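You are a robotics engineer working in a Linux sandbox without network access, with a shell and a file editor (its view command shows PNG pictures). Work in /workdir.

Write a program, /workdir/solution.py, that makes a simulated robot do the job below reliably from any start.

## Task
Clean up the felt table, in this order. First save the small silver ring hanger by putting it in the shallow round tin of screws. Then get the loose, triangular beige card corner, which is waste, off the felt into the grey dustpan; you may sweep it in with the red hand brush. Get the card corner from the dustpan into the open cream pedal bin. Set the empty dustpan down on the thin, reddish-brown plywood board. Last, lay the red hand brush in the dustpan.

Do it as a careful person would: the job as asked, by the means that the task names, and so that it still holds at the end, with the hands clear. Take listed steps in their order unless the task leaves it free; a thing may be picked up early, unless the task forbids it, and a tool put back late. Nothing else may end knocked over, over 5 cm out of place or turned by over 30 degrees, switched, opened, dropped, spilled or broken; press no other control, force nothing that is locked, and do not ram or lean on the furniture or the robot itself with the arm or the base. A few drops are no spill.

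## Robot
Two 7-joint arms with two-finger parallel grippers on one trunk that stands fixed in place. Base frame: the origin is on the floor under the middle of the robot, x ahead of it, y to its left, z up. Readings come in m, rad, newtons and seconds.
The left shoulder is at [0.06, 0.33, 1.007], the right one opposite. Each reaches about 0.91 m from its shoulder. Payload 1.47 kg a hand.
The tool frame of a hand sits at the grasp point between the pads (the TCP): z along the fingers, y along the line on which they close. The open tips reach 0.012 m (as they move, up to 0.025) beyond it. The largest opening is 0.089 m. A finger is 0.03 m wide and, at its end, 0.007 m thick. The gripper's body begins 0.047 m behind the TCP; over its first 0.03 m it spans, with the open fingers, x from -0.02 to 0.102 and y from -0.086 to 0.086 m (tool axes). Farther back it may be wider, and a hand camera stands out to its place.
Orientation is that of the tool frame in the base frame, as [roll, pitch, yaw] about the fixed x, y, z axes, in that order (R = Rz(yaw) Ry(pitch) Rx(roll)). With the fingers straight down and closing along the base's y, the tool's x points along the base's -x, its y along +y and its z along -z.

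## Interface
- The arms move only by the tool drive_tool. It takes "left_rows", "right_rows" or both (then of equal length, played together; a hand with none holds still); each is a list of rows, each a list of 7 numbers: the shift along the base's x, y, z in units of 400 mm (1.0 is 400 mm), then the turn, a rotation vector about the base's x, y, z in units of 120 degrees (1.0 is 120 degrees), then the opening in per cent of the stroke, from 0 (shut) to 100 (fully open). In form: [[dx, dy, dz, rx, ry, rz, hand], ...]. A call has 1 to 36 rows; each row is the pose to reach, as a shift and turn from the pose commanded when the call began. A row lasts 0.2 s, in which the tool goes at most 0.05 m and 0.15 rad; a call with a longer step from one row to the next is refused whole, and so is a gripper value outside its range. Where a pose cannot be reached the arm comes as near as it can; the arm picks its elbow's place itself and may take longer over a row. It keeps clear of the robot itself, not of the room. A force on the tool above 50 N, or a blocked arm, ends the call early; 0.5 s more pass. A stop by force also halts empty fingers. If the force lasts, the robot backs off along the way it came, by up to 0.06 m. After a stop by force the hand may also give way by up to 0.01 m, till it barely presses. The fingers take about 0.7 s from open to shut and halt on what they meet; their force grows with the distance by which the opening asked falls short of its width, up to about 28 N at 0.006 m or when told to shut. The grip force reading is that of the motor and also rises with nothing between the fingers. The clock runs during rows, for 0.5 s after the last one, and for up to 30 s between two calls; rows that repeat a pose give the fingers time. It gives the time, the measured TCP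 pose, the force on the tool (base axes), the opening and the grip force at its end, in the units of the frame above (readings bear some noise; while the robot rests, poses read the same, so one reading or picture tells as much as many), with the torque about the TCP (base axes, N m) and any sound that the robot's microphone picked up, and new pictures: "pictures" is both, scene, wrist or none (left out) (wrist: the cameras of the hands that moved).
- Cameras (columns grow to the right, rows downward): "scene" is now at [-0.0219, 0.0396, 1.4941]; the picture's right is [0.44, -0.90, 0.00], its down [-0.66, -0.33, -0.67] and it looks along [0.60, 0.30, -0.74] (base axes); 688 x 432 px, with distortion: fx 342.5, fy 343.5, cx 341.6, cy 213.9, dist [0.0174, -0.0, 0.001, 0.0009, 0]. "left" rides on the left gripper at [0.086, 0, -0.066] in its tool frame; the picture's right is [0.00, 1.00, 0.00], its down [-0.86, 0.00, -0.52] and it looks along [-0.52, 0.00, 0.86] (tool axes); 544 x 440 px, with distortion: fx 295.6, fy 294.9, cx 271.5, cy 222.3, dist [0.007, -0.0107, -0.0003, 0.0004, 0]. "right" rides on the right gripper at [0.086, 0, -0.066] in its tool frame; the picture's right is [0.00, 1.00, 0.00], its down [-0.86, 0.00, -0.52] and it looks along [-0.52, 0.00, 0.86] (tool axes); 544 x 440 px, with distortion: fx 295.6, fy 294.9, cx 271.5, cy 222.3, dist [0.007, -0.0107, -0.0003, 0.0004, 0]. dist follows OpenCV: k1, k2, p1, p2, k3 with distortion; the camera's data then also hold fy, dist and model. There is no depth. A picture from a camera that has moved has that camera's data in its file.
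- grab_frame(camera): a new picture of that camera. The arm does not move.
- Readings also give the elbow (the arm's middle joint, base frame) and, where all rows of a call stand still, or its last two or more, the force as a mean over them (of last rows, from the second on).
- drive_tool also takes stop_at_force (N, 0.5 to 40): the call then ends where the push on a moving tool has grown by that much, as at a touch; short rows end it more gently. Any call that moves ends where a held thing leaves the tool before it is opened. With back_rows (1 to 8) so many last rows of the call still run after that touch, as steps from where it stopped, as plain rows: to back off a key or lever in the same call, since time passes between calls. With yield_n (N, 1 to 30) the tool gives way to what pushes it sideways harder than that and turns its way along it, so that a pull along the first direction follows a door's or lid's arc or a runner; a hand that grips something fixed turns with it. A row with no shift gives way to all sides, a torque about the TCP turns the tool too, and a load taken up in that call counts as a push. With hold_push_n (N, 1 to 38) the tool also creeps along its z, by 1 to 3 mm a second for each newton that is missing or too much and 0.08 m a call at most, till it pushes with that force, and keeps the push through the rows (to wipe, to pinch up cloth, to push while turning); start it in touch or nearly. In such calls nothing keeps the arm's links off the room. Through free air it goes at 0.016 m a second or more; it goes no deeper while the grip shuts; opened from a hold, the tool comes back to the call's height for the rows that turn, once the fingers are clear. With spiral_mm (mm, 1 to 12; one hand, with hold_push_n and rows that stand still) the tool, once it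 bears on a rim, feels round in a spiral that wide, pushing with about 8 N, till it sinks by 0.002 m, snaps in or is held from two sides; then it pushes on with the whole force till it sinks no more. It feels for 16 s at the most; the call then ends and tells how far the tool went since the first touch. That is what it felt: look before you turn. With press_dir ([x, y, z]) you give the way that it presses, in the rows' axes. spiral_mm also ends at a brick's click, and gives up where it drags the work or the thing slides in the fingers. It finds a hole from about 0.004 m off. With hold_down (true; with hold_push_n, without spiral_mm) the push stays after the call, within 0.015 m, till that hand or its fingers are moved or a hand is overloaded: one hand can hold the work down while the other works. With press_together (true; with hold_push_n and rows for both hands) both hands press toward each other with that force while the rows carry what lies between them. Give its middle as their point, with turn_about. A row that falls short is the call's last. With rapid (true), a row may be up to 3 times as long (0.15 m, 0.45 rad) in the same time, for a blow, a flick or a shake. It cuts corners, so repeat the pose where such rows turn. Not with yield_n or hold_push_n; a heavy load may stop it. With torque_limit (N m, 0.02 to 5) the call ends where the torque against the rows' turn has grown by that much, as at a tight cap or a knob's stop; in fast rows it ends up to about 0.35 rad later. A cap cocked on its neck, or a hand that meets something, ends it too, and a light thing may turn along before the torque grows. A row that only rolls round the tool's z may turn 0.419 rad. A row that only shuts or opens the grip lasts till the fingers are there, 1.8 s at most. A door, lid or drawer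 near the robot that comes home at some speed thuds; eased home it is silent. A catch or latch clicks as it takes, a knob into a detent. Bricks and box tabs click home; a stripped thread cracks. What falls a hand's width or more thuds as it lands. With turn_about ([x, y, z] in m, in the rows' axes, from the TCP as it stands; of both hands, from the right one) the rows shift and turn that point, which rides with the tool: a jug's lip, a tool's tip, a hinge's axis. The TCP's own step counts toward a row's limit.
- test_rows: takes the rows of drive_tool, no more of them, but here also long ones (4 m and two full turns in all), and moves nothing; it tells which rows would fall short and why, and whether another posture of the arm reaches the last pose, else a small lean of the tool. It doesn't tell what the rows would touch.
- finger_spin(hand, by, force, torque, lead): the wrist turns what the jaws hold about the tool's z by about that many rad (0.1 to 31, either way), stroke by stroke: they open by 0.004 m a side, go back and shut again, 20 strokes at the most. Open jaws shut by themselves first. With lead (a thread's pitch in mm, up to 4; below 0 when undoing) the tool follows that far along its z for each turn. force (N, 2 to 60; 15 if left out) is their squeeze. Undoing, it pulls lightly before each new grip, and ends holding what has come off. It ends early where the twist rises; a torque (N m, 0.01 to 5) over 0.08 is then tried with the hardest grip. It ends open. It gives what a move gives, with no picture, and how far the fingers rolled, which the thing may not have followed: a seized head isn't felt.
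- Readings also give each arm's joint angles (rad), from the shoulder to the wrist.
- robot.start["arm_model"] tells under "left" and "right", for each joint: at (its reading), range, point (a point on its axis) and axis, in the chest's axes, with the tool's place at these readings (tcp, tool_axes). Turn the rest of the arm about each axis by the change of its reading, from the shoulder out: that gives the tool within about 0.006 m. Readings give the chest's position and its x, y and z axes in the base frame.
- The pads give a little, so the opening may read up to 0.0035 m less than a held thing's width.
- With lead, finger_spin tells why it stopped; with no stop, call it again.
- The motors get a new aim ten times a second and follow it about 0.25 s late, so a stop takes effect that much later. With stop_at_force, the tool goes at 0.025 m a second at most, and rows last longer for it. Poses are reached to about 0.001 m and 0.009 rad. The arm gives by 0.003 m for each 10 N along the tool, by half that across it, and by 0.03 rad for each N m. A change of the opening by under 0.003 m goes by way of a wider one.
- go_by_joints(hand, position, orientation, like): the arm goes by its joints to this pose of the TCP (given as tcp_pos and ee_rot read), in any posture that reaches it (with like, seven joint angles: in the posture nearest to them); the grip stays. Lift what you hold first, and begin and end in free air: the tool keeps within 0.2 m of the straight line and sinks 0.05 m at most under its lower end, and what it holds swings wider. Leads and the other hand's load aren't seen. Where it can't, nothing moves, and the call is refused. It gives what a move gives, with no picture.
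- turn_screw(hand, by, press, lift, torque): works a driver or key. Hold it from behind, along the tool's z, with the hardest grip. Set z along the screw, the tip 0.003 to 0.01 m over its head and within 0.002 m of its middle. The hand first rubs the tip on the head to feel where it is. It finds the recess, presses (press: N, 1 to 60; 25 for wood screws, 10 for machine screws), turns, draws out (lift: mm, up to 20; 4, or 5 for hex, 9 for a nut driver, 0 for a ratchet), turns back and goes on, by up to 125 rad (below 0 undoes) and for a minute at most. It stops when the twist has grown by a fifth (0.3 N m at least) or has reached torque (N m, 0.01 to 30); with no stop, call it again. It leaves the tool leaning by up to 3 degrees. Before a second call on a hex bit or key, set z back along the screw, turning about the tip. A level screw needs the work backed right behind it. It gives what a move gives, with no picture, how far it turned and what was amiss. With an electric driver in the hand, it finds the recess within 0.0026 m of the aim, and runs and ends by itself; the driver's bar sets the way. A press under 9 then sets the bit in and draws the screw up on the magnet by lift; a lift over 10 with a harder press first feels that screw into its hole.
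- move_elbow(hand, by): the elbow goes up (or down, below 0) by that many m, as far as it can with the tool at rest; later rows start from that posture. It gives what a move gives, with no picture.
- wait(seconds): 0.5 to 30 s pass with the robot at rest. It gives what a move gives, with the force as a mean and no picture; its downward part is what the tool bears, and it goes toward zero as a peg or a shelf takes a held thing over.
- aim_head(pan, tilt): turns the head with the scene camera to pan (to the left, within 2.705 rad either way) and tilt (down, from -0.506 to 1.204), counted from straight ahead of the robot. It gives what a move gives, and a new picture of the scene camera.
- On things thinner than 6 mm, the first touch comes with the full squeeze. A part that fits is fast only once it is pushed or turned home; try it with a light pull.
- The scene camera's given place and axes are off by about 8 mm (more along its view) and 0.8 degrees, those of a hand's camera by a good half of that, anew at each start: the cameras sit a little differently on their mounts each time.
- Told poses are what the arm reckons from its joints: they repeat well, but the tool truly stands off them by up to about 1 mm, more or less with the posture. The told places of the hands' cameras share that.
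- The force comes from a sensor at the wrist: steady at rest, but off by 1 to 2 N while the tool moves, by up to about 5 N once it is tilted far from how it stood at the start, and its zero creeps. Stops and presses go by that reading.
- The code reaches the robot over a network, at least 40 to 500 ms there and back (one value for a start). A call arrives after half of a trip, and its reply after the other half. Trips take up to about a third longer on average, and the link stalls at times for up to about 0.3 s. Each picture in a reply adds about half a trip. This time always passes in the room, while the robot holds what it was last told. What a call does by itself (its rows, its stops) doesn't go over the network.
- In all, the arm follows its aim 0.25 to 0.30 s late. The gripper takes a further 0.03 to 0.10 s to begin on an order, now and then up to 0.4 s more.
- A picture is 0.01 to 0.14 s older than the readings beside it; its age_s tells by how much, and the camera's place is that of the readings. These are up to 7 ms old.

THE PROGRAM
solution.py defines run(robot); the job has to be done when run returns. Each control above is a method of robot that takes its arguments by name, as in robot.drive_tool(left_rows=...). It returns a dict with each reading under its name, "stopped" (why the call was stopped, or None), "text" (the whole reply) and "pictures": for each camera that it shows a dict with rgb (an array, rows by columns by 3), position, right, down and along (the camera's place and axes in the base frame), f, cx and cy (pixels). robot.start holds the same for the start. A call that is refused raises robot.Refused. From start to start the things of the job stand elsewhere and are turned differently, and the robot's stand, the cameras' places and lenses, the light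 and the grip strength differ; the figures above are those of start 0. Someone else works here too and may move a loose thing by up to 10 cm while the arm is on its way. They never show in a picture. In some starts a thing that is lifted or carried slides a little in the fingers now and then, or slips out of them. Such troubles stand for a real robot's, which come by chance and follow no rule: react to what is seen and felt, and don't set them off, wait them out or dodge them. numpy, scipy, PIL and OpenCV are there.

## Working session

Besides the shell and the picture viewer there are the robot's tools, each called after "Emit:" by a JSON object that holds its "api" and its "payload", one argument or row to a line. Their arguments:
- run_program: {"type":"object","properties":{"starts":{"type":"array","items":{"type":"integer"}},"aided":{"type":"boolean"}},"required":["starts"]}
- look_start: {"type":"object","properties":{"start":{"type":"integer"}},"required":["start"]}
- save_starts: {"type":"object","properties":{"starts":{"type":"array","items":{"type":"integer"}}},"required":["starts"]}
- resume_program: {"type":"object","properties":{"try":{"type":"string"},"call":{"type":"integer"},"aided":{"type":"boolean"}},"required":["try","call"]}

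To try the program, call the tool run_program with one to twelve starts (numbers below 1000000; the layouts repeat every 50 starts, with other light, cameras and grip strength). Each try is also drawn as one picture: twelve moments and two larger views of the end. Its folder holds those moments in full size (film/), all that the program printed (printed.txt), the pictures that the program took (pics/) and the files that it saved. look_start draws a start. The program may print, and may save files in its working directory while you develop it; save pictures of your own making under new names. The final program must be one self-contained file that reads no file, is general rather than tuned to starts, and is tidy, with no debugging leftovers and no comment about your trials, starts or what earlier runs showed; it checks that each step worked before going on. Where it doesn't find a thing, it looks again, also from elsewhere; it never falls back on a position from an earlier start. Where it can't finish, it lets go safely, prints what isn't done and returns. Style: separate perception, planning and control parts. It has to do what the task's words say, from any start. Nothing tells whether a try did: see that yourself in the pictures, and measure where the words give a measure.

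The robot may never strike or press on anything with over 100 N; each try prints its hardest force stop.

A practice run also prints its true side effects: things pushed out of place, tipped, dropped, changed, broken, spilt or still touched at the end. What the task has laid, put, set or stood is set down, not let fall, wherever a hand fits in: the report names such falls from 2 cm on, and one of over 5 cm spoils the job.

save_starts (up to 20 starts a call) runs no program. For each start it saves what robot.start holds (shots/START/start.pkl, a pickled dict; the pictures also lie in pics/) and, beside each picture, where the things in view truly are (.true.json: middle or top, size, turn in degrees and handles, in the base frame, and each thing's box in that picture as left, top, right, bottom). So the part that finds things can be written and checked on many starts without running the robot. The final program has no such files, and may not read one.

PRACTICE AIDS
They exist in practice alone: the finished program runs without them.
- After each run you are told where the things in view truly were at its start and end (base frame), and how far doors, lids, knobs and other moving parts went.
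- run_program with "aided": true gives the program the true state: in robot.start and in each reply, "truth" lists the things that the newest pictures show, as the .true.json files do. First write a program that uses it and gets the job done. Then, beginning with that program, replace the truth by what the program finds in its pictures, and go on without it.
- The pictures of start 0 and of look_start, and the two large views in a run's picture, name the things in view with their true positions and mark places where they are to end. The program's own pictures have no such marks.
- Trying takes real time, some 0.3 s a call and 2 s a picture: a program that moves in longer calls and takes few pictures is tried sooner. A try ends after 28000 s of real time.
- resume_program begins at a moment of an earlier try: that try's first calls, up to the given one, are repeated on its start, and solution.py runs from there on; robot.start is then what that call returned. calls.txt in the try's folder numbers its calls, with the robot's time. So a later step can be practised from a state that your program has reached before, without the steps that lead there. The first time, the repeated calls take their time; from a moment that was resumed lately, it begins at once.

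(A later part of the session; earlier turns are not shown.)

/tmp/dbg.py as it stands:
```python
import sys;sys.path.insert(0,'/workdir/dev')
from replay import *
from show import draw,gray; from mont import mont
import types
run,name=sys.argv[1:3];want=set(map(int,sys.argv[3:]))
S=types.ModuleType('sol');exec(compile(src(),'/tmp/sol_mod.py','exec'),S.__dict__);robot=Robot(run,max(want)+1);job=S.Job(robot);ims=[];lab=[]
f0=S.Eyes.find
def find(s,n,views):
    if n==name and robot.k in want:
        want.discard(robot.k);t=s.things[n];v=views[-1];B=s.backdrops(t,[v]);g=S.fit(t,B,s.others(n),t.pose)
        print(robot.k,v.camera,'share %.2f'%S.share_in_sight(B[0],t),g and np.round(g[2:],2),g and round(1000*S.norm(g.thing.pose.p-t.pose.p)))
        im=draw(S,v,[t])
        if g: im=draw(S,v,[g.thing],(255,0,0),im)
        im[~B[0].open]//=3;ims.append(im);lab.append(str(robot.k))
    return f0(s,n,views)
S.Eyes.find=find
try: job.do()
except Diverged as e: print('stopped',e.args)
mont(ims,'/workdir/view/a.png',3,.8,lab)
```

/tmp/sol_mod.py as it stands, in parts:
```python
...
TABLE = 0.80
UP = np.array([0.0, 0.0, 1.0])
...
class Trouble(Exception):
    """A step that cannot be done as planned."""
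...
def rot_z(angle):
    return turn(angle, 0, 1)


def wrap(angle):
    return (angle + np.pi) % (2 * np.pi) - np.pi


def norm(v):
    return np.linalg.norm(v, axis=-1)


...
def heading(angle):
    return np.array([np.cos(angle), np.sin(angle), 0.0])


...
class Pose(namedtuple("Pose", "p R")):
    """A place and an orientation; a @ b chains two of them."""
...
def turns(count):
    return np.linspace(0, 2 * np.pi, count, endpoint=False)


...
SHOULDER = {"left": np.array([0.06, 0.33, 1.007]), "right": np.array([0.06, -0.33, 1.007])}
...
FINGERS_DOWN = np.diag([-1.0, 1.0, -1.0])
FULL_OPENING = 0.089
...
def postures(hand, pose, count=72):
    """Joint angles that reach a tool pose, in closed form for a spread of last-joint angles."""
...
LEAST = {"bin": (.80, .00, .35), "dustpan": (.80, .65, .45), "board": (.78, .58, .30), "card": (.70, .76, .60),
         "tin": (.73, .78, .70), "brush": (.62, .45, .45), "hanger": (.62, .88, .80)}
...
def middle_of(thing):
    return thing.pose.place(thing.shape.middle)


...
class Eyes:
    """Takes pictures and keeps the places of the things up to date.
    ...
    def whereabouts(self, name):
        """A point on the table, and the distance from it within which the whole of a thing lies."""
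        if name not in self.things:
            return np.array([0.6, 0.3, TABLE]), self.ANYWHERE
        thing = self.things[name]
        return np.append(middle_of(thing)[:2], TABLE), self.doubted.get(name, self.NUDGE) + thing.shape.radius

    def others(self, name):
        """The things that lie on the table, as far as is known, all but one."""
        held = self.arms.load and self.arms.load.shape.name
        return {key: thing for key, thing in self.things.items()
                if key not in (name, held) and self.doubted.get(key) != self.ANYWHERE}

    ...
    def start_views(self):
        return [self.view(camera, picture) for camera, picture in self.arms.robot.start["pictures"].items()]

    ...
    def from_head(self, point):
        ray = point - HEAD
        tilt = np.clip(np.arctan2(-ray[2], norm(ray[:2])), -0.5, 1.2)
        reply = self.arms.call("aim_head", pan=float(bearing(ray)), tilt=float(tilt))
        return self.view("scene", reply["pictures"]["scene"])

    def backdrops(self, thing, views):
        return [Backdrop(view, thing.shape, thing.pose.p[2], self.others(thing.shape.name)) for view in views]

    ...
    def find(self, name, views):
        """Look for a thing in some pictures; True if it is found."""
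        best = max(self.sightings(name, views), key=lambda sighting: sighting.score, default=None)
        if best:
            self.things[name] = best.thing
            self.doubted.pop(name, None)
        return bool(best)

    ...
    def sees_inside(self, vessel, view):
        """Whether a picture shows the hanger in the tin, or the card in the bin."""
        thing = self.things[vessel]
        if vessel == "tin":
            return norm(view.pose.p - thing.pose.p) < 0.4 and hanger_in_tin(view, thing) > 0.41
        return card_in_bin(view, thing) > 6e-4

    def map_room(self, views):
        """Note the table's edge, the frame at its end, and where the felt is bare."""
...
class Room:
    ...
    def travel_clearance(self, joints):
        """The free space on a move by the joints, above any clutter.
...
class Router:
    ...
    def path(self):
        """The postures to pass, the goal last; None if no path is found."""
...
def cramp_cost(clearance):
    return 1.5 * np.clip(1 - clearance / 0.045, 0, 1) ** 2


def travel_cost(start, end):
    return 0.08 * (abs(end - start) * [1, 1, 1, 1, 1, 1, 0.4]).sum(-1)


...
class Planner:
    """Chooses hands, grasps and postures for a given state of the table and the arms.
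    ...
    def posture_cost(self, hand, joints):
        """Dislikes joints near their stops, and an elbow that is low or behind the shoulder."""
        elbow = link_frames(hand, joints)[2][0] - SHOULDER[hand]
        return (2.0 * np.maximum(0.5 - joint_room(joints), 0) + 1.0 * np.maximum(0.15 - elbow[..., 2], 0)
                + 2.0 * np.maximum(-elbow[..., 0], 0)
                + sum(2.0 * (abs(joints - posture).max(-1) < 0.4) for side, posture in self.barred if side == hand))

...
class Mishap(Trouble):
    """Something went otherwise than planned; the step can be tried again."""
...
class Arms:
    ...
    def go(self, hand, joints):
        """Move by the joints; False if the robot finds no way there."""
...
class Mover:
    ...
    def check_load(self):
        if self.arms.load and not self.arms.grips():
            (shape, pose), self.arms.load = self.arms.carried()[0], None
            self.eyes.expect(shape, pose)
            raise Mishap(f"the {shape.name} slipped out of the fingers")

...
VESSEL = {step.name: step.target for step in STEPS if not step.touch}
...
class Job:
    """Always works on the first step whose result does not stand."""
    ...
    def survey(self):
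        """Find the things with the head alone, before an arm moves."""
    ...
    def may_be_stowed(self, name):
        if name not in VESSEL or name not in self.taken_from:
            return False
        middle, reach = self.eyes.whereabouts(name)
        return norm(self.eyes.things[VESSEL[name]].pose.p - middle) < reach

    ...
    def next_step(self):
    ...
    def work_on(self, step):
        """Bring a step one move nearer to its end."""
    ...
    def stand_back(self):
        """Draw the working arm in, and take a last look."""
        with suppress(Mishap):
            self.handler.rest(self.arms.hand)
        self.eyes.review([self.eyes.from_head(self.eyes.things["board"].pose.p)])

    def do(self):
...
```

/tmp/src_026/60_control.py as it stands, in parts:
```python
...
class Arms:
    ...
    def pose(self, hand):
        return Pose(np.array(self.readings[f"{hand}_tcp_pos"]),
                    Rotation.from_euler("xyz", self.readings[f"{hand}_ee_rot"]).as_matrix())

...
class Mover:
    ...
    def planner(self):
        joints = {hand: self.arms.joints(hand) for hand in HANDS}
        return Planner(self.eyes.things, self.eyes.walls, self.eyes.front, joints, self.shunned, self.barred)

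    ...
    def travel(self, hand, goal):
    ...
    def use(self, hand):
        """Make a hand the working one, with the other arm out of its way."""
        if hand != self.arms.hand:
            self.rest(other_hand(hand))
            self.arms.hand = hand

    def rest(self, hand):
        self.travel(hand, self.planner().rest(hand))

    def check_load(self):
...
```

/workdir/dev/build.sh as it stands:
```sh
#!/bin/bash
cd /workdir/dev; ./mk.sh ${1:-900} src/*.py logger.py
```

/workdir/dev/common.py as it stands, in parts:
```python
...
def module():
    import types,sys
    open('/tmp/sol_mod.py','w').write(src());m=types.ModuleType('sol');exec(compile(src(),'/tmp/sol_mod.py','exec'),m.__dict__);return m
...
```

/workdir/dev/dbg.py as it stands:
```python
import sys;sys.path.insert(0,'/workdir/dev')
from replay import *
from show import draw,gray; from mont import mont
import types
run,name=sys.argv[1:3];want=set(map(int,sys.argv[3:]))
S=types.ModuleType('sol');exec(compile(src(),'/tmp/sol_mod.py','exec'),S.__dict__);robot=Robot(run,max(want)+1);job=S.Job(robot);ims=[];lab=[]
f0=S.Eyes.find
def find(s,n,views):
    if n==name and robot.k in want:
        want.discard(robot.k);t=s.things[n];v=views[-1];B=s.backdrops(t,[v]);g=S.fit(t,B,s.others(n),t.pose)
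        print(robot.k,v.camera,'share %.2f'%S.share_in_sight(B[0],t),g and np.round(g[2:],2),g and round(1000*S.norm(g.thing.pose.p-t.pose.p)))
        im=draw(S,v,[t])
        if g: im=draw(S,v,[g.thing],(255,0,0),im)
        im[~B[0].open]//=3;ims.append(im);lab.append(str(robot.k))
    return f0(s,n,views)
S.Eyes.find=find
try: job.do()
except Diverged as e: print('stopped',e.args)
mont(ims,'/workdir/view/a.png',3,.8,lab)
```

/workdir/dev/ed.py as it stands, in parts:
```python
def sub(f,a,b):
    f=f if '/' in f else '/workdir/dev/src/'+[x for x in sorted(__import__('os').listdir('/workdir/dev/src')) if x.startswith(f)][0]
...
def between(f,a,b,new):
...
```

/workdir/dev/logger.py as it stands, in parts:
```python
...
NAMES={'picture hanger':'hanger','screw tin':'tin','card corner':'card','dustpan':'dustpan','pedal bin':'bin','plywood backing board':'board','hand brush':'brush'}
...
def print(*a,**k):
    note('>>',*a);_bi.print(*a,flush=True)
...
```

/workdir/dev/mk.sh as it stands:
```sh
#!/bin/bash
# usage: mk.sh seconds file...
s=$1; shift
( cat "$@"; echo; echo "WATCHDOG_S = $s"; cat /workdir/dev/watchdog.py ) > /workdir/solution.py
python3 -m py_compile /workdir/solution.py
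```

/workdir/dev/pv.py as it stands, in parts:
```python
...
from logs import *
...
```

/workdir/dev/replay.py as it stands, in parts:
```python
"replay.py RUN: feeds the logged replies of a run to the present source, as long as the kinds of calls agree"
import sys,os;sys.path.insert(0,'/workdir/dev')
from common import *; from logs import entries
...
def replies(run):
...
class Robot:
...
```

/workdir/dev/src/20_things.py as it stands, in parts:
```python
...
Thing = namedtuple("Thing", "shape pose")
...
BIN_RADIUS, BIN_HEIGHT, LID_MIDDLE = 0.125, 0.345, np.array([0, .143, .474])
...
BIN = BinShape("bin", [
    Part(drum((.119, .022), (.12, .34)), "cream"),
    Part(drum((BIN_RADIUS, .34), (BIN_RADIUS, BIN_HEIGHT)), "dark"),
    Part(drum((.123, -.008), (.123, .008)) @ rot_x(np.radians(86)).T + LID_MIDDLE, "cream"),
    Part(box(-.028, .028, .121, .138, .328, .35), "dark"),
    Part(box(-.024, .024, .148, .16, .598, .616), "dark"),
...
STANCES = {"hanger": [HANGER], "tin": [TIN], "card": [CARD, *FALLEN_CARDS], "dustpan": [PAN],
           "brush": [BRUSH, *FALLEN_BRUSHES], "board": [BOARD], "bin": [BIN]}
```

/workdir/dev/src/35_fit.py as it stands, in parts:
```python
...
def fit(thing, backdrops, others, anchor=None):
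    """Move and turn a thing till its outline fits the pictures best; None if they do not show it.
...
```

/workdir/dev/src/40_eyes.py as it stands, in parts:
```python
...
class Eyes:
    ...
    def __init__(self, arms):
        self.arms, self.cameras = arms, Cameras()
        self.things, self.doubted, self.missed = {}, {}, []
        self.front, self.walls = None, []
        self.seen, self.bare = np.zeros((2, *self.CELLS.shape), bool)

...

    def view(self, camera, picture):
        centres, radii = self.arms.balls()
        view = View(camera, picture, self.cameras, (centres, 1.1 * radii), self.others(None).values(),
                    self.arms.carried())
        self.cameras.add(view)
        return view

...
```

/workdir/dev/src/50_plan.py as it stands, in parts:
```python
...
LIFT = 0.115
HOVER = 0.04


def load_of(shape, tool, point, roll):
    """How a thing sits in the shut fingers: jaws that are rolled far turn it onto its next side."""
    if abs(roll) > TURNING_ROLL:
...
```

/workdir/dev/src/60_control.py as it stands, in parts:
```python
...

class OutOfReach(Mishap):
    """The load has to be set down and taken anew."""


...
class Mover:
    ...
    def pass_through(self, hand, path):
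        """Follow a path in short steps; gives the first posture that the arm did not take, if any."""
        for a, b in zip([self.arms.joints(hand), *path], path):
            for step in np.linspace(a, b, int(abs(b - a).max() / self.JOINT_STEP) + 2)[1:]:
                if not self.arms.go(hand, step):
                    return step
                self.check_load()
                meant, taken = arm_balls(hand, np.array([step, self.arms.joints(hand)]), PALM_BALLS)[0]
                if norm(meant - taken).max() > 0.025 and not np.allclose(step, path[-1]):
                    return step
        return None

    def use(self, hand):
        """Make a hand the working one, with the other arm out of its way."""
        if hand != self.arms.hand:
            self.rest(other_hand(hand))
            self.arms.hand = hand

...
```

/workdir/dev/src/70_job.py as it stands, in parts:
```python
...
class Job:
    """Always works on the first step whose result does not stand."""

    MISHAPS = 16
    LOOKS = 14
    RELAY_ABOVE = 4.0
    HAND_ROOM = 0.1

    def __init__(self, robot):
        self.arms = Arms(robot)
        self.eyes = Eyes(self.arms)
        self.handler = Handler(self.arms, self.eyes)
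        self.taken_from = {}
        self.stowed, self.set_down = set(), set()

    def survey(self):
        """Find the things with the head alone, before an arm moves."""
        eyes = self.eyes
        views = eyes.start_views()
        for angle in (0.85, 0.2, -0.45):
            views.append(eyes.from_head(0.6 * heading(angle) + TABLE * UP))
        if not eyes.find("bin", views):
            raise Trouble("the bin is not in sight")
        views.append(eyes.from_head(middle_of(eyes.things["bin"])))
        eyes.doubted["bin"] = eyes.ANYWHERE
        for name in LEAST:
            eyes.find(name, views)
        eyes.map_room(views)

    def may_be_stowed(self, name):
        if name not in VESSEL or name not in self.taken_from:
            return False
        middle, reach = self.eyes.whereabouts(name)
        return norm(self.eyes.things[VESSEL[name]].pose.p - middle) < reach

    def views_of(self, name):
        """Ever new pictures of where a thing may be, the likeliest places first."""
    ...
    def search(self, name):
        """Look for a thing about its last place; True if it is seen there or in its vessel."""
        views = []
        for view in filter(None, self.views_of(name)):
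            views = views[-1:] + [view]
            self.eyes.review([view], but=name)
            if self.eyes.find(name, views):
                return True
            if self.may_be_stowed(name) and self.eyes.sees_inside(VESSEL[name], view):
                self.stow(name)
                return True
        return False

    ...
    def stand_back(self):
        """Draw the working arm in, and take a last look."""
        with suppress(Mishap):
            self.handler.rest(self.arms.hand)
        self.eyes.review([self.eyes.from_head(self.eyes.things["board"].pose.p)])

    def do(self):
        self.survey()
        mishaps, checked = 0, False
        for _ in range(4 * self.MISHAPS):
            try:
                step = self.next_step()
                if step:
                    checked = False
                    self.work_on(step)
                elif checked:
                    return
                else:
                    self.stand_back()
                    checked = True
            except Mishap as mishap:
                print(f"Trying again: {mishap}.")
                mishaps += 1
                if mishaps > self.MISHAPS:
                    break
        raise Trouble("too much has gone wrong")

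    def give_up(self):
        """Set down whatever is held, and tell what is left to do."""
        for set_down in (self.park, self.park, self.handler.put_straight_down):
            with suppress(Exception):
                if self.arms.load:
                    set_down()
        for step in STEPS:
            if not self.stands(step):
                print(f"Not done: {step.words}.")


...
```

```bash
cd /workdir/dev; python3 - <<'E'
from ed import *
between('50','    def rest(self, hand):',None,'''    def rest(self, hand, places):
        """A posture with the fingers down at one of some places round an arm's shoulder."""
        room, side = self.room(hand, FULL_OPENING), 1 if hand == "left" else -1
        best = (np.inf, None)
        for angle, radius, height in places:
            place = SHOULDER[hand] * [1, 1, 0] + radius * heading(side * angle) + height * UP
            for yaw in side * angle + turns(4):
                joints = postures(hand, Pose(place, rot_z(yaw) @ FINGERS_DOWN), 16)
                if len(joints):
                    costs = (self.posture_cost(hand, joints) + travel_cost(self.joints[hand], joints) - 0.6 * angle
                             + 3 * cramp_cost(room.travel_clearance(joints) - 0.02))
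                    best = min(best, (costs.min(), joints[costs.argmin()]), key=lambda entry: entry[0])
        return best[1]
''')
sub('50','''HOVER = 0.04
''','''HOVER = 0.04
# Places for an idle hand: the angle toward its own side, the distance from the shoulder, and the height.
DRAWN_IN = list(product((1.0, 0.5, 0.0), (0.2, 0.28), (1.25, 1.38)))
SWUNG_ACROSS = [(-0.8, 0.5, 1.1)]
''')
sub('60','''    def rest(self, hand):
        self.travel(hand, self.planner().rest(hand))
''','''    def rest(self, hand, places=DRAWN_IN):
        self.travel(hand, self.planner().rest(hand, places))
''')
sub('60','return Planner(self.eyes.things, self.eyes.walls','return Planner(self.eyes.obstacles(), self.eyes.walls')
sub('40','''    def view(self, camera, picture):''','''    def obstacles(self):
        """The things to keep clear of; till the bin has been in full view, its lid may stand on any side."""
        if self.lid_seen or "bin" not in self.things:
            return self.things
        place = self.things["bin"].pose.p
        return {**self.things, **{yaw: Thing(BIN, Pose(place, rot_z(yaw))) for yaw in turns(8)}}

    def view(self, camera, picture):''')
sub('40','self.front, self.walls = None, []','self.front, self.walls, self.lid_seen = None, [], False')
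between('70','    def survey(self):','    def may_be_stowed','''    def survey(self):
        """Find the things with the head; the arm that hides the bin's lid is swung aside for it."""
        eyes = self.eyes
        views = eyes.start_views()
        for angle in (-0.45, 0.2, 0.85):
            views.append(eyes.from_head(0.6 * heading(angle) + TABLE * UP))
        eyes.find("bin", views)
        place = eyes.whereabouts("bin")[0]
        with suppress(NoWay):
            self.handler.use("left" if place[1] > 0 else "right")
            self.handler.rest(self.arms.hand, SWUNG_ACROSS)
        views.append(eyes.from_head(place + BIN_HEIGHT * UP))
        eyes.things.pop("bin", None)
        if not eyes.find("bin", views):
            raise Trouble("the bin is not in sight")
        eyes.lid_seen = True
        for name in ("dustpan", "board", "card", "tin", "brush", "hanger"):
            eyes.find(name, views)
        eyes.map_room(views)

''')
E
grep -n "stopped" src/60_control.py; grep -h "STOP" ../runs/02[4568]*/log.txt | sed 's/.*STOP //' | cut -c1-70 | sed 's/[0-9.]\+/N/g' | sort | uniq -c | sort -rn | head; grep -h -m1 "passed its limit" ../runs/028_start64/calls.txt | head -3;  python3 - <<'E'
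import sys;sys.path.insert(0,'/workdir/dev')
from replay import *
for c,a,r in replies('028_start64')[66:68]: print(r and r.get('stopped'))
E
```

```text
54:        """Play rows of (shift, turn, opening); True if nothing stopped them."""
57:        return not self.call("drive_tool", **{f"{hand}_rows": scaled}, pictures="none", **options)["stopped"]
60:        """Take the tool along straight lines through some poses; True if nothing stopped it."""
88:        if reply["stopped"] and "left the tool" not in reply["stopped"]:
89:            raise Mishap("a move was stopped on its way")
    115 stopped in row N (left hand): the force on the tool changed by as much
     22 stopped (left hand): the force on the tool passed its limit at N N (t
     16 stopped in row N (right hand): the force on the tool changed by as muc
      2 stopped in row N (left hand): the held thing left the tool; the comman
stopped (left hand): the force on the tool passed its limit at 69 N (the readings are from after the stop); the commanded pose is now the measured one
None
```

```bash
cd /workdir; grep -c "\[bin (" runs/0[12]*/log.txt | grep -v ":0"; grep -c "\[board (" runs/0[12]*/log.txt | grep -v ":0"; grep -c "\[tin (" runs/0[12]*/log.txt | grep -v ":0"; grep -n -B8 -A3 ">> Trying" runs/028_start73/log.txt | cut -c1-200 | head -60
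```

```text
runs/020_start12/log.txt:4
runs/028_start64/log.txt:1
runs/028_start74/log.txt:4
runs/013_start8/log.txt:1
54- 33   57.7 drive r p[ 0.212 -0.566  1.25 ] w0.0296 g0 F[-0.1  0.2  0.1] 
55- 34   59.1 go_by r p[ 0.384 -0.439  1.263] w0.0296 g0 F[-0.1  0.7 -0.1] 
56- 35   60.4 go_by r p[ 0.494 -0.239  1.209] w0.0296 g0 F[ 0.7 -0.3  0.1] 
57- 36   62.5 go_by r p[ 0.504 -0.018  1.092] w0.0296 g0 F[ 0.   0.2 -0.4] 
58- 37   63.8 go_by r p[0.401 0.171 0.943] w0.0296 g0 F[0.  0.5 0.1] 
59- 38    0.0 grab_ right
60-  find hanger 125/-167
61- 39   65.8 drive r p[0.4   0.172 0.944] w0.0296 g0 F[-0.5  0.   0.6] 
62:>> Trying again: something has moved.
63-  transfer right c0.9 g0.0 x0.01 lean 0 roll 0 5.5s
64-===== take hanger None
65- 40   68.5 drive r p[0.4   0.172 0.944] w0.0296 g0 F[ 0.1  0.2 -0.2] 
66- 41   69.8 go_by r p[0.461 0.168 0.944] w0.0296 g0 F[ 0.1  0.1 -0.3] 
67- 42    0.0 grab_ right
68-  find hanger NO
69- 43   71.1 drive r p[0.461 0.17  0.944] w0.0296 g0 F[ 0.1  0.3 -0.2] 
70:>> Trying again: the hanger is not where it was.
71-===== look hanger None
72- 44    0.0 grab_ right
73-  find hanger NO
--
164-108    0.0 grab_ left
165-  find dustpan 2/0
166-109  166.9 drive l p[0.493 0.258 0.872] w0.0300 g0 F[-0.3 -0.1  0.1] 
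167-110    0.0 grab_ left
168-  find dustpan 1/0
169-111  169.3 drive l p[0.49  0.259 0.832] w0.0300 g0 F[-0.3 -0.3  0.1] 
170-112  171.1 drive l p[0.49  0.259 0.833] w0.0027 g25 F[ 0.2 -0.3  1. ] 
171-113  173.2 drive l p[0.49  0.258 0.947] w0.0000 g22 F[-0.3 -0.3  0.4] STOP stopped in row 6 (left hand): the held thing left the tool; the commanded pose is now the measured one [dustpan (0.374, 0
172:>> Trying again: the dustpan slipped out of the fingers.
173-===== look dustpan None
174-114    0.0 grab_ left
175-  find dustpan 2/1
```

```bash
cd /workdir; grep -n -B12 -A3 ">> Trying" runs/028_start65/log.txt | cut -c1-220 | head -40; grep -n -B10 -A12 ">> Trying" runs/028_start66/log.txt | cut -c1-200; python3 dev/verdict.py 028
```

```text
174-116  216.1 go_by l p[0.485 0.036 1.087] w0.0297 g0 F[ 0.2 -0.4 -0.5] 
175-117  217.6 go_by l p[0.479 0.032 1.046] w0.0297 g0 F[ 0.5 -0.3  0. ] 
176-118  219.1 go_by l p[0.468 0.041 1.   ] w0.0297 g0 F[ 0.4  0.  -0.6] 
177-119  220.7 go_by l p[0.45  0.061 0.95 ] w0.0297 g0 F[ 0.3 -0.1 -0.2] 
178-120    0.0 grab_ left
179-  find dustpan 3/0
180-121  222.8 drive l p[0.447 0.063 0.875] w0.0297 g0 F[ 0.4  0.6 -0.2] 
181-122    0.0 grab_ left
182-  find dustpan 4/0
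183-123  225.6 drive l p[0.446 0.064 0.835] w0.0297 g0 F[ 0.3  0.4 -0.2] 
184-124  227.8 drive l p[0.446 0.064 0.835] w0.0027 g25 F[ 1.   0.  -0.5]  [dustpan (0.568, 0.088, 0.832, -90.0, 0) rel[ 0.023  0.122 -0.009]]
185-125  230.1 drive l p[0.446 0.064 0.948] w0.0000 g23 F[ 0.4  0.5 -0.3] STOP stopped in row 6 (left hand): the held thing left the tool; the commanded pose is now the measured one [dustpan (0.565, 0.09, 0.832, -89.0, 0
186:>> Trying again: the dustpan slipped out of the fingers.
187-===== look dustpan None
188-126    0.0 grab_ left
189-  find dustpan 5/-1
--
191-===== take dustpan None
192-127  233.0 drive l p[0.446 0.064 0.948] w0.0300 g0 F[ 0.6  0.2 -0.3] 
193-128  234.5 go_by l p[0.446 0.064 0.949] w0.0300 g0 F[ 0.7 -0.2 -0.1] 
194-129  236.0 go_by l p[0.444 0.064 0.949] w0.0300 g0 F[ 0.4  0.3 -0.3] 
195-130  237.5 go_by l p[0.445 0.064 0.949] w0.0300 g0 F[ 0.6  0.4 -0.4] 
196-131  239.0 go_by l p[0.443 0.064 0.949] w0.0300 g0 F[ 0.9  0.5 -0.5] 
197-132  240.5 go_by l p[0.442 0.064 0.95 ] w0.0300 g0 F[ 0.7  0.5 -0.6] 
198-133  242.0 go_by l p[0.441 0.064 0.951] w0.0300 g0 F[ 0.3  0.1 -0.4] 
199-134  243.5 go_by l p[0.44  0.064 0.951] w0.0300 g0 F[ 0.6  0.4 -0.2] 
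200-135    0.0 grab_ left
201-  find dustpan 2/-0
202-136  245.0 drive l p[0.442 0.064 0.95 ] w0.0300 g0 F[ 0.6  0.2 -0.3] 
203:>> Trying again: the way down is not free.
204-  transfer left c2.1 g0.7 x0.03 lean 15 roll 0 1.3s
205-===== take dustpan None
206-137  247.3 drive l p[0.442 0.064 0.95 ] w0.0300 g0 F[ 0.6  0.1 -0.3] 
69- 45   90.0 drive r p[ 0.399 -0.156  0.825] w0.0640 g0 F[0.1 0.4 0.3] 
70- 46   92.5 drive r p[ 0.399 -0.156  0.826] w0.0412 g23 F[-0.1  0.2  0.6] 
71- 47   94.6 drive r p[ 0.399 -0.155  0.941] w0.0412 g22 F[ 0.4 -0.1  0. ]  [card (0.406, -0.139, 0.929, 14.0, 0) rel[-0.001 -0.018  0.012]]
72-===== put card dustpan
73- 48   97.2 go_by r p[0.334 0.086 0.943] w0.0412 g23 F[ 0.1  0.  -0.3]  [card (0.333, 0.103, 0.931, 43.0, 0) rel[-0.001 -0.017  0.012]]
74- 49    0.0 grab_ right
75-  find dustpan NO
76- 50   99.5 aim_h 
77-  find dustpan NO
78- 51  102.0 drive r p[0.333 0.088 0.943] w0.0412 g23 F[ 0.4  0.1 -0.3]  [card (0.332, 0.105, 0.931, 43.0, 0) rel[-0.001 -0.017  0.012]]
79:>> Trying again: the dustpan is not where it was.
80-===== look dustpan None
81- 52    0.0 grab_ right
82-  find dustpan NO
83- 53  104.0 aim_h 
84-  find dustpan NO
85-  vantage [0.265 0.22  0.8  ] 0.48 right 0.1s
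86-  route 3 0.03 [ 0.058 -0.069] 0.1s
87- 54  106.4 go_by r p[0.327 0.089 0.975] w0.0412 g22 F[ 0.2  0.2 -1. ]  [card (0.318, 0.104, 0.963, 69.0, 4) rel[-0.001 -0.017  0.012]]
88- 55  108.0 go_by r p[0.316 0.088 1.01 ] w0.0412 g23 F[-0.2  0.  -0.8]  [card (0.3, 0.097, 0.999, 94.0, 9) rel[-0.002 -0.017  0.012]]
89- 56  109.6 go_by r p[0.303 0.083 1.047] w0.0412 g23 F[ 0.  -0.1 -0.2]  [card (0.283, 0.085, 1.039, 120.0, 14) rel[-0.001 -0.018  0.012]]
90- 57  111.0 go_by r p[0.287 0.148 1.107] w0.0412 g23 F[ 0.5 -0.6 -0.4]  [card (0.268, 0.145, 1.099, 137.0, 11) rel[-0.002 -0.018  0.012]]
91- 58  112.4 go_by r p[0.257 0.2   1.167] w0.0412 g23 F[ 0.2 -0.3 -0.6]  [card (0.239, 0.194, 1.157, 155.0, 13) rel[-0.001 -0.018  0.012]]
028_start63 hang(-2 7 z13 y95 t50) card(35 -2 z37 y-33 t0) dust(-3 -0 z36 y0 t0) brus(18 37 z46 y-60 t1)
028_start64 hang(2 5 z11 y-48 t2) card(-7 382 z17 y159 t0) dust(225 -355 z32 y16 t0) brus(-458 450 z39 y-65 t0) bin moved 2
028_start65 hang(0 5 z13 y77 t50) card(-13 -31 z37 y173 t0) dust(19 -16 z36 y-180 t0) brus(29 -23 z46 y48 t1)
028_start66 hang(-0 8 z13 y55 t50) card(-31 12 z37 y78 t0) dust(-1 -5 z36 y-179 t0) brus(47 -55 z47 y90 t1)
028_start67 hang(-3 -3 z13 y129 t20) card(-53 -64 z37 y-159 t0) dust(-0 -2 z36 y179 t0) brus(37 -13 z47 y45 t2)
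028_start68 hang(-2 -2 z13 y137 t19) card(8 -41 z27 y-156 t90) dust(-0 -1 z36 y-179 t0) brus(19 -19 z46 y45 t1)
028_start69 hang(4 -2 z13 y-123 t23) card(12 12 z51 y134 t90) dust(-2 -7 z36 y-179 t0) brus(19 -17 z46 y45 t0)
028_start70 hang(309 -153 z7 y-125 t2) card(-787 -127 z13 y-168 t0) dust(62 -330 z32 y0 t0) brus(-365 303 z39 y-77 t0)
028_start71 hang(7 3 z13 y-17 t50) card(32 -24 z37 y-56 t0) dust(1 -0 z36 y-180 t0) brus(17 13 z46 y-45 t0)
028_start72 hang(6 3 z11 y-73 t2) card(26 -49 z37 y-120 t0) dust(5 -4 z36 y2 t0) brus(31 -52 z46 y75 t0)
028_start73 hang(-3 7 z13 y99 t50) card(-58 -19 z27 y78 t90) dust(5 -2 z36 y-180 t0) brus(20 -24 z44 y69 t78)
028_start74 hang(5 5 z13 y20 t50) card(-441 -97 z17 y160 t0) dust(62 -330 z32 y0 t0) brus(-362 248 z39 y-61 t0) bin moved 11
```

```bash
cd /workdir; mkdir -p /tmp/old && rm -rf /tmp/old/* && cp -r dev/src /tmp/old/new_src && sed -n 1,62p runs/028_start73/log.txt | cut -c1-170 | sed -n '12,62p' | grep -v go_by; sed -n 62,100p runs/028_start73/log.txt | cut -c1-170 | grep -v go_by; python3 dev/pv.py 028_start73 hanger 4 .75 38 42 44 45
```

```text
  find hanger 4/0
survey ['bin 9/-0', 'dustpan 3/1', 'board 5/0', 'card 6/3', 'tin 6/0', 'brush 6/-0', 'hanger 4/0'] [Wall(normal=array([ 0.   ,  0.992, -0.13 ]), offset=np.float64(0.75399
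  transfer left c1.3 g0.0 x0.01 lean 0 roll 0 0.5s
===== take hanger None
 10   26.7 drive l p[0.181 0.265 1.335] w0.0296 g0 F[ 0.  -0.2 -0.1] 
  route 3 0.03 [0.038 0.071] 0.3s
 16    0.0 grab_ left
  find hanger 1/0
 17   35.4 drive l p[0.494 0.384 0.866] w0.0296 g0 F[-0.8 -0.6  0.2] 
 18    0.0 grab_ left
  find hanger 2/0
 19   38.0 drive l p[0.493 0.385 0.827] w0.0296 g0 F[-0.3 -0.2  0.2] 
 20   39.8 drive l p[0.493 0.385 0.827] w0.0156 g6 F[-0.1 -0.2  0.7]  [hanger (0.49, 0.384, 0.808, 2.0, 6) rel[-0.003  0.001  0.019]]
 21   41.6 drive l p[0.494 0.384 0.94 ] w0.0156 g6 F[ 0.   0.2 -0.1]  [hanger (0.49, 0.383, 0.922, 2.0, 6) rel[-0.004  0.001  0.018]]
===== put hanger tin
 23    0.0 grab_ left
  find tin 2/0
 24   44.9 drive l p[0.474 0.049 0.878] w0.0152 g5 F[-0.3  0.5 -0.1]  [hanger (0.47, 0.049, 0.859, -25.0, 8) rel[-0.004  0.002  0.019]]
 25    0.0 grab_ left
  find tin 3/0
 26   47.3 drive l p[0.472 0.045 0.839] w0.0152 g6 F[ 0.  -0.2  0. ]  [hanger (0.468, 0.046, 0.82, -25.0, 8) rel[-0.004  0.002  0.019]]
 27   48.7 drive l p[0.472 0.046 0.839] w0.0308 g0 F[-0.4 -0.2 -0.1]  [hanger (0.474, 0.044, 0.813, -12.0, 50) rel[0.002 0.001 0.026]]
 28   50.5 drive l p[0.472 0.046 0.953] w0.0308 g0 F[-0.7 -0.1 -0.6] 
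===== look hanger None
 29    0.0 grab_ left
  find hanger 143/-180
  transfer right c0.9 g0.0 x0.01 lean 0 roll 0 2.9s
===== take hanger None
 33   57.7 drive r p[ 0.212 -0.566  1.25 ] w0.0296 g0 F[-0.1  0.2  0.1] 
 38    0.0 grab_ right
  find hanger 125/-167
 39   65.8 drive r p[0.4   0.172 0.944] w0.0296 g0 F[-0.5  0.   0.6] 
>> Trying again: something has moved.
>> Trying again: something has moved.
  transfer right c0.9 g0.0 x0.01 lean 0 roll 0 5.5s
===== take hanger None
 40   68.5 drive r p[0.4   0.172 0.944] w0.0296 g0 F[ 0.1  0.2 -0.2] 
 42    0.0 grab_ right
  find hanger NO
 43   71.1 drive r p[0.461 0.17  0.944] w0.0296 g0 F[ 0.1  0.3 -0.2] 
>> Trying again: the hanger is not where it was.
===== look hanger None
 44    0.0 grab_ right
  find hanger NO
  in tin 0.48
stowed hanger
  transfer right c0.5 g0.0 x0.00 lean 0 roll 0 0.6s
===== take card None
 45   73.4 drive r p[0.461 0.169 0.944] w0.0635 g0 F[0.2 0.4 0.1] 
 52    0.0 grab_ right
  find card 4/-1
 53   83.2 drive r p[ 0.329 -0.104  0.865] w0.0635 g0 F[-0.1  1.  -0.3] 
 54    0.0 grab_ right
  find card 4/-1
 55   85.8 drive r p[ 0.33  -0.104  0.826] w0.0635 g0 F[-0.2  0.2  0.1] 
 56   87.8 drive r p[ 0.33  -0.103  0.826] w0.0410 g27 F[-0.3  0.   0.1]  [card (0.339, -0.118, 0.814, -99.0, 1) rel[-0.001  0.017  0.012]]
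 57   89.6 drive r p[ 0.329 -0.103  0.94 ] w0.0410 g27 F[-0.3  0.5  0.4]  [card (0.338, -0.119, 0.929, -99.0, 1) rel[-0.001  0.018  0.011]]
===== put card dustpan
 61    0.0 grab_ right
  find dustpan 4/0
 62   97.1 drive r p[0.373 0.21  0.869] w0.0407 g27 F[0.2 0.4 0.1]  [card (0.372, 0.193, 0.857, -136.0, 1) rel[-0.001  0.018  0.012]]
 63    0.0 grab_ right
```

View /workdir/view/a.png

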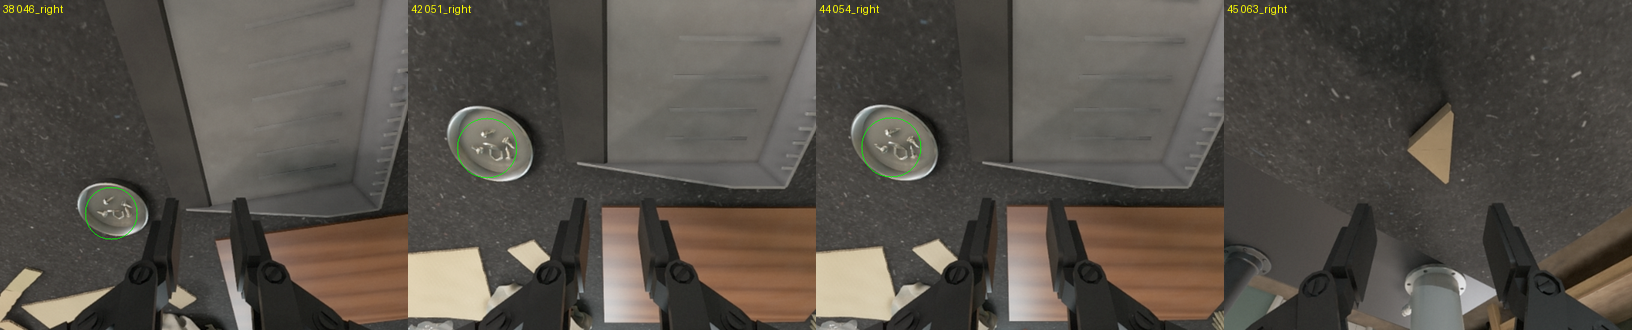

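```bash
cd /workdir; for r in runs/02[3-8]_*; do grep -H -E "find [a-z*]+ ([2-9][0-9]|[0-9]{3})/" $r/log.txt | cut -c6- | sed 's/.log.txt://' ; done | head -40; echo; grep -h "in tin" runs/02[3-8]_*/log.txt | awk '{print $3}' | sort | tr '\n' ' '; echo; grep -H ">> Trying" runs/02[3-8]_*/log.txt | grep -v "start64\|start74\|start50" | uniq | sed 's/.log.txt:>> Trying again//' | cut -c6-
```

```text
023_start26  find dustpan 31/-79
023_start26  find brush 35/9
023_start26  find brush** 46/-4
023_start26  find brush** 45/-2
023_start26  find brush** 31/0
023_start26  find brush** 39/-2
023_start26  find brush** 42/-2
023_start26  find brush** 45/-2
023_start26  find brush** 43/-2
023_start26  find brush** 45/-2
023_start26  find brush** 40/-4
023_start26  find brush** 48/-5
023_start26  find brush** 30/2
023_start26  find brush** 35/2
023_start26  find brush** 40/0
023_start26  find brush** 40/-2
023_start26  find brush** 41/-4
023_start26  find brush** 40/-3
023_start26  find brush** 44/-3
023_start26  find brush** 44/-1
023_start26  find brush** 41/-1
023_start26  find brush** 44/-1
023_start26  find brush** 46/-3
023_start26  find brush** 42/-3
023_start26  find brush** 42/-3
023_start26  find brush** 43/-2
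023_start26  find brush** 41/-2
023_start26  find brush** 44/-3
023_start31  find brush 71/-179
024_start35  find brush** 43/-2
025_start35  find brush** 41/-1
025_start8  find brush** 42/-1
025_start8  find brush** 42/-2
025_start8  find brush** 43/-1
025_start8  find brush** 40/-3
026_start57  find brush* 43/1
026_start58  find brush** 44/-3
026_start61  find dustpan 20/-0
026_start61  find dustpan 33/-0
028_start67  find dustpan 21/2

0.25 0.37 0.37 0.42 0.42 0.42 0.43 0.43 0.43 0.43 0.43 0.43 0.44 0.45 0.45 0.47 0.47 0.47 0.47 0.48 0.48 0.48 0.49 0.52 0.52 0.53 0.55 0.55 0.56 0.57 0.58 0.59 0.59 0.59 0.59 0.61 0.61 0.62 0.62 0.62 0.63 0.63 0.64 0.64 0.65 0.66 0.66 0.66 0.67 0.67 0.68 0.68 0.70 0.70 0.71 0.75 0.76 
023_start22: the brush slipped out of the fingers.
023_start22: the fingers did not get hold of the brush.
023_start25: no free way for the arm.
023_start26: something has moved.
023_start26: the dustpan is not where it was.
023_start26: the brush lies on another side.
023_start26: the fingers did not get hold of the brush.
023_start26: the way down is not free.
023_start26: the fingers did not get hold of the brush.
023_start26: the way down is not free.
023_start26: the fingers did not get hold of the brush.
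023_start26: the way down is not free.
023_start26: the fingers did not get hold of the brush.
023_start26: the way down is not free.
023_start27: the way down is not free.
023_start31: something has moved.
024_start35: something has moved.
024_start35: the fingers did not get hold of the brush.
024_start35: the brush lies on another side.
024_start35: no hand can take the brush to the dustpan.
024_start36: the way down is not free.
024_start38: the way down is not free.
024_start38: something has moved.
025_start8: the dustpan is not where it was.
026_start59: the card is not where it was.
026_start60: something has moved.
026_start60: the way down is not free.
028_start65: the dustpan slipped out of the fingers.
028_start65: the way down is not free.
028_start66: the dustpan is not where it was.
028_start73: something has moved.
028_start73: the hanger is not where it was.
028_start73: the dustpan slipped out of the fingers.
```

```bash
cd /workdir/dev; cat >> common.py <<'E'
OLD_SURVEY='''
def _survey(self):
    eyes = self.eyes
    views = eyes.start_views()
    for angle in (0.85, 0.2, -0.45):
        views.append(eyes.from_head(0.6 * heading(angle) + TABLE * UP))
    eyes.find("bin", views)
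    views.append(eyes.from_head(middle_of(eyes.things["bin"])))
    eyes.doubted["bin"] = eyes.ANYWHERE
    eyes.lid_seen=True
    for name in LEAST:
        eyes.find(name, views)
    eyes.map_room(views)
Job.survey=_survey
'''
_src=src
def src(): return _src()+(OLD_SURVEY if os.environ.get('OLD') else '')
E
OLD=1 OMP_NUM_THREADS=1 timeout 300 python3 dbg.py 028_start66 dustpan 49 50 52 53
```

```text
49 right share 0.38 [0.55 1.   0.42] 18
50 scene share 0.63 [0.79 1.   0.57] 40
Trying again: the dustpan is not where it was.
52 right share 0.38 [0.5  1.   0.46] 19
53 scene share 0.62 [0.79 0.99 0.58] 35
stopped (54, 'go_by_joints')
```

View /workdir/view/a.png

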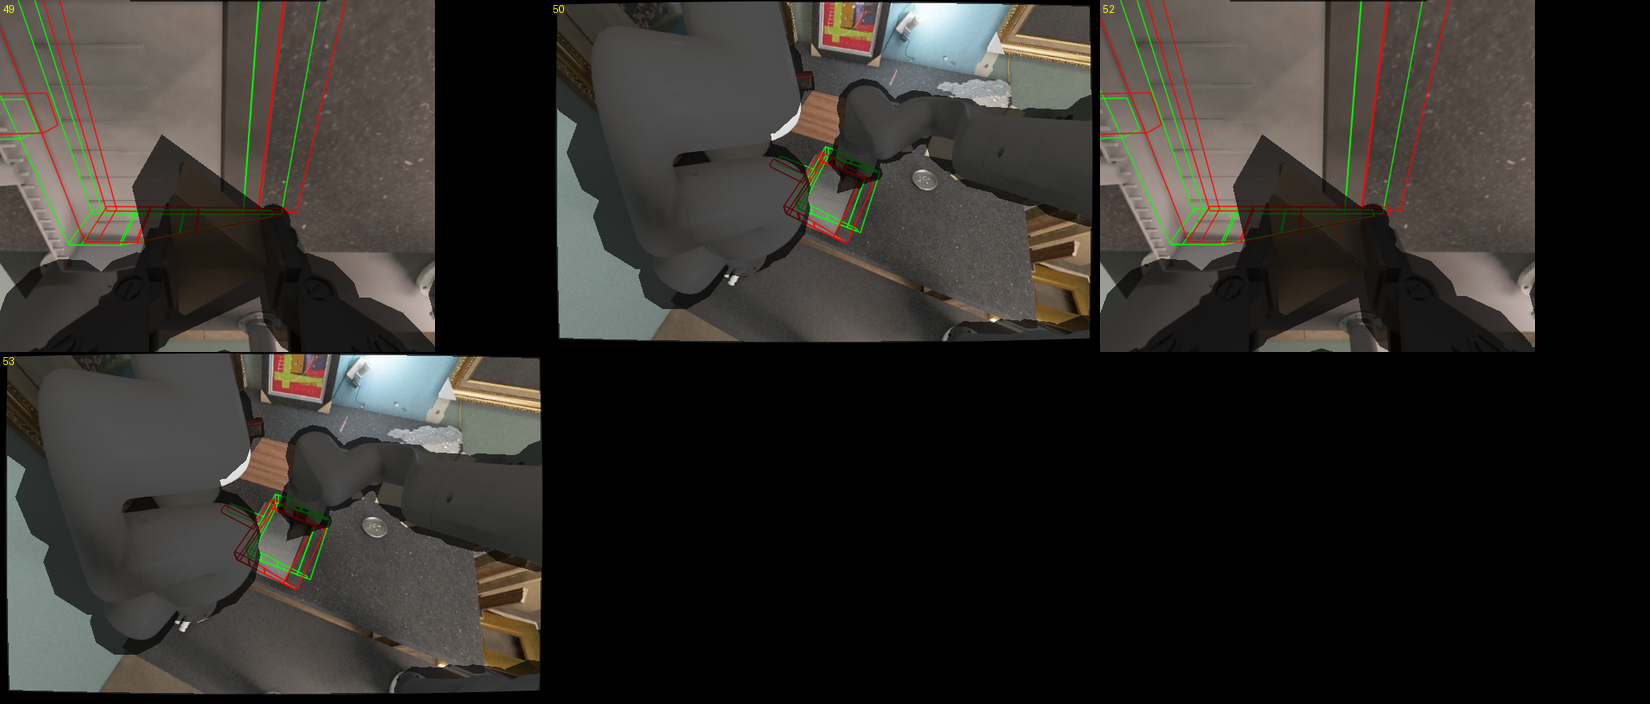

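```bash
cd /workdir/dev; grep -n "\[dustpan" ../runs/028_start66/log.txt | head -3 | cut -c1-200; cat > tdrift.py <<'E'
"where review or find leaves a thing far from the truth"
import sys;sys.path.insert(0,'/workdir/dev')
from replay import *
for run in [os.path.basename(r) for a in sys.argv[1:] for r in sorted(glob.glob(f'/workdir/runs/{a}*'))]:
    S=module();robot=Robot(run);job=S.Job(robot);T={};S.print=lambda *a:None
    r0=S.Eyes.review
    def err(n,t): 
        return 1000*S.norm(t.pose.p[:2]-T[n]['centre'][:2]),np.degrees(S.wrap(2*(t.pose.yaw-np.radians(T[n]['yaw']))))/2
    def review(s,views,but=None):
        for c,a,r in robot.R[:robot.k+1]:
            for t in (r or {}).get('truth') or []:
                if t['name'] in NAMES: T[NAMES[t['name']]]=t
        old=dict(s.things);d=set(s.doubted);r0(s,views,but)
        for n,t in s.things.items():
            if n in T and t is not old.get(n) and t.shape is S.STANCES[n][0]:
                a,b=err(n,old[n]),err(n,t)
                if b[0]>10 and b[0]>a[0]+4:
                    g=S.fit(old[n],s.backdrops(old[n],views),s.others(n),old[n].pose)
                    print(run[4:],robot.k,[v.camera for v in views],n,'%.0f/%.0f -> %.0f/%.0f'%(*a,*b),g and np.round(g[2:],2),flush=True)
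        if set(s.doubted)-d: print(run[4:],robot.k,'doubt',set(s.doubted)-d)
    S.Eyes.review=review
    try: job.do()
    except Diverged as e: print(run[4:],'ends',e.args[0],'of',len(robot.R))
    except S.Trouble: pass
E
OLD=1 OMP_NUM_THREADS=1 timeout 300 python3 tdrift.py 028_start66
```

```text
24: 13   35.5 go_by l p[0.446 0.179 0.934] w0.0295 g0 F[-0.3 -0.3  0.3]  [dustpan (0.336, 0.204, 0.832, -90.0, 0) rel[-0.071  0.021  0.133]]
25: 14   37.1 go_by l p[0.492 0.281 0.941] w0.0295 g0 F[-0.1  0.   0. ]  [dustpan (0.322, 0.211, 0.832, -90.0, 0) rel[-0.171  0.069  0.108]]
172:112  205.5 drive l p[0.449 0.181 0.832] w0.0028 g22 F[-0.7 -0.2  0. ]  [dustpan (0.328, 0.211, 0.832, -90.0, 0) rel[ 0.029 -0.121  0.   ]]
start66 ends 91 of 165
```

```bash
cd /workdir/dev; python3 - <<'E'
from ed import *
sub('60','''class OutOfReach(Mishap):''','''class Knock(Mishap):
    """An arm has met something on its way."""


class OutOfReach(Mishap):''')
sub('60','raise Mishap("a move was stopped on its way")','raise Knock("the arm has met something")')
sub('60','''                if not self.arms.go(hand, step):
                    return step
                self.check_load()''','''                if not self.step_to(hand, step):
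                    return step
                self.check_load()''')
sub('60','''    def use(self, hand):''','''    def step_to(self, hand, joints):
        """One move by the joints; after a knock the arm goes back, and does not try that posture again."""
        before = self.arms.joints(hand)
        try:
            return self.arms.go(hand, joints)
        except Knock:
            self.barred.append((hand, joints))
            self.arms.go(hand, before)
            raise

    def use(self, hand):''')
sub('70','''            if self.eyes.find(name, views):
                return True
            if self.may_be_stowed(name) and self.eyes.sees_inside(VESSEL[name], view):
''','''            inside = self.may_be_stowed(name) and self.eyes.sees_inside(VESSEL[name], view)
            if not (inside and name in self.set_down) and self.eyes.find(name, views):
                return True
            if inside:
''')
sub('70','''        with suppress(NoWay):
            self.handler.use("left"''','''        with suppress(Mishap):
            self.handler.use("left"''')
between('70','    def do(self):','    def give_up','''    def recover(self, mishap):
        """Count a mishap; after a knock, see whether the bin still stands where it did."""
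        self.mishaps += self.MISHAPS / 3 if isinstance(mishap, Knock) else 1
        if self.mishaps >= self.MISHAPS:
            raise Trouble(f"{mishap}, and too much has gone wrong")
        print(f"Trying again: {mishap}.")
        if isinstance(mishap, Knock):
            self.eyes.review([self.eyes.from_head(middle_of(self.eyes.things["bin"]))])

    def do(self):
        self.survey()
        checked = False
        for _ in range(4 * self.MISHAPS):
            try:
                step = self.next_step()
                if step:
                    checked = False
                    self.work_on(step)
                elif checked:
                    return
                else:
                    self.stand_back()
                    checked = True
            except Mishap as mishap:
                self.recover(mishap)
        raise Trouble("the results do not last")

''')
sub('70','''        self.taken_from = {}
''','''        self.taken_from, self.mishaps = {}, 0
''')
sub('70','MISHAPS = 16','MISHAPS = 18')
E
./build.sh 1200
```

```text
(no output)
```

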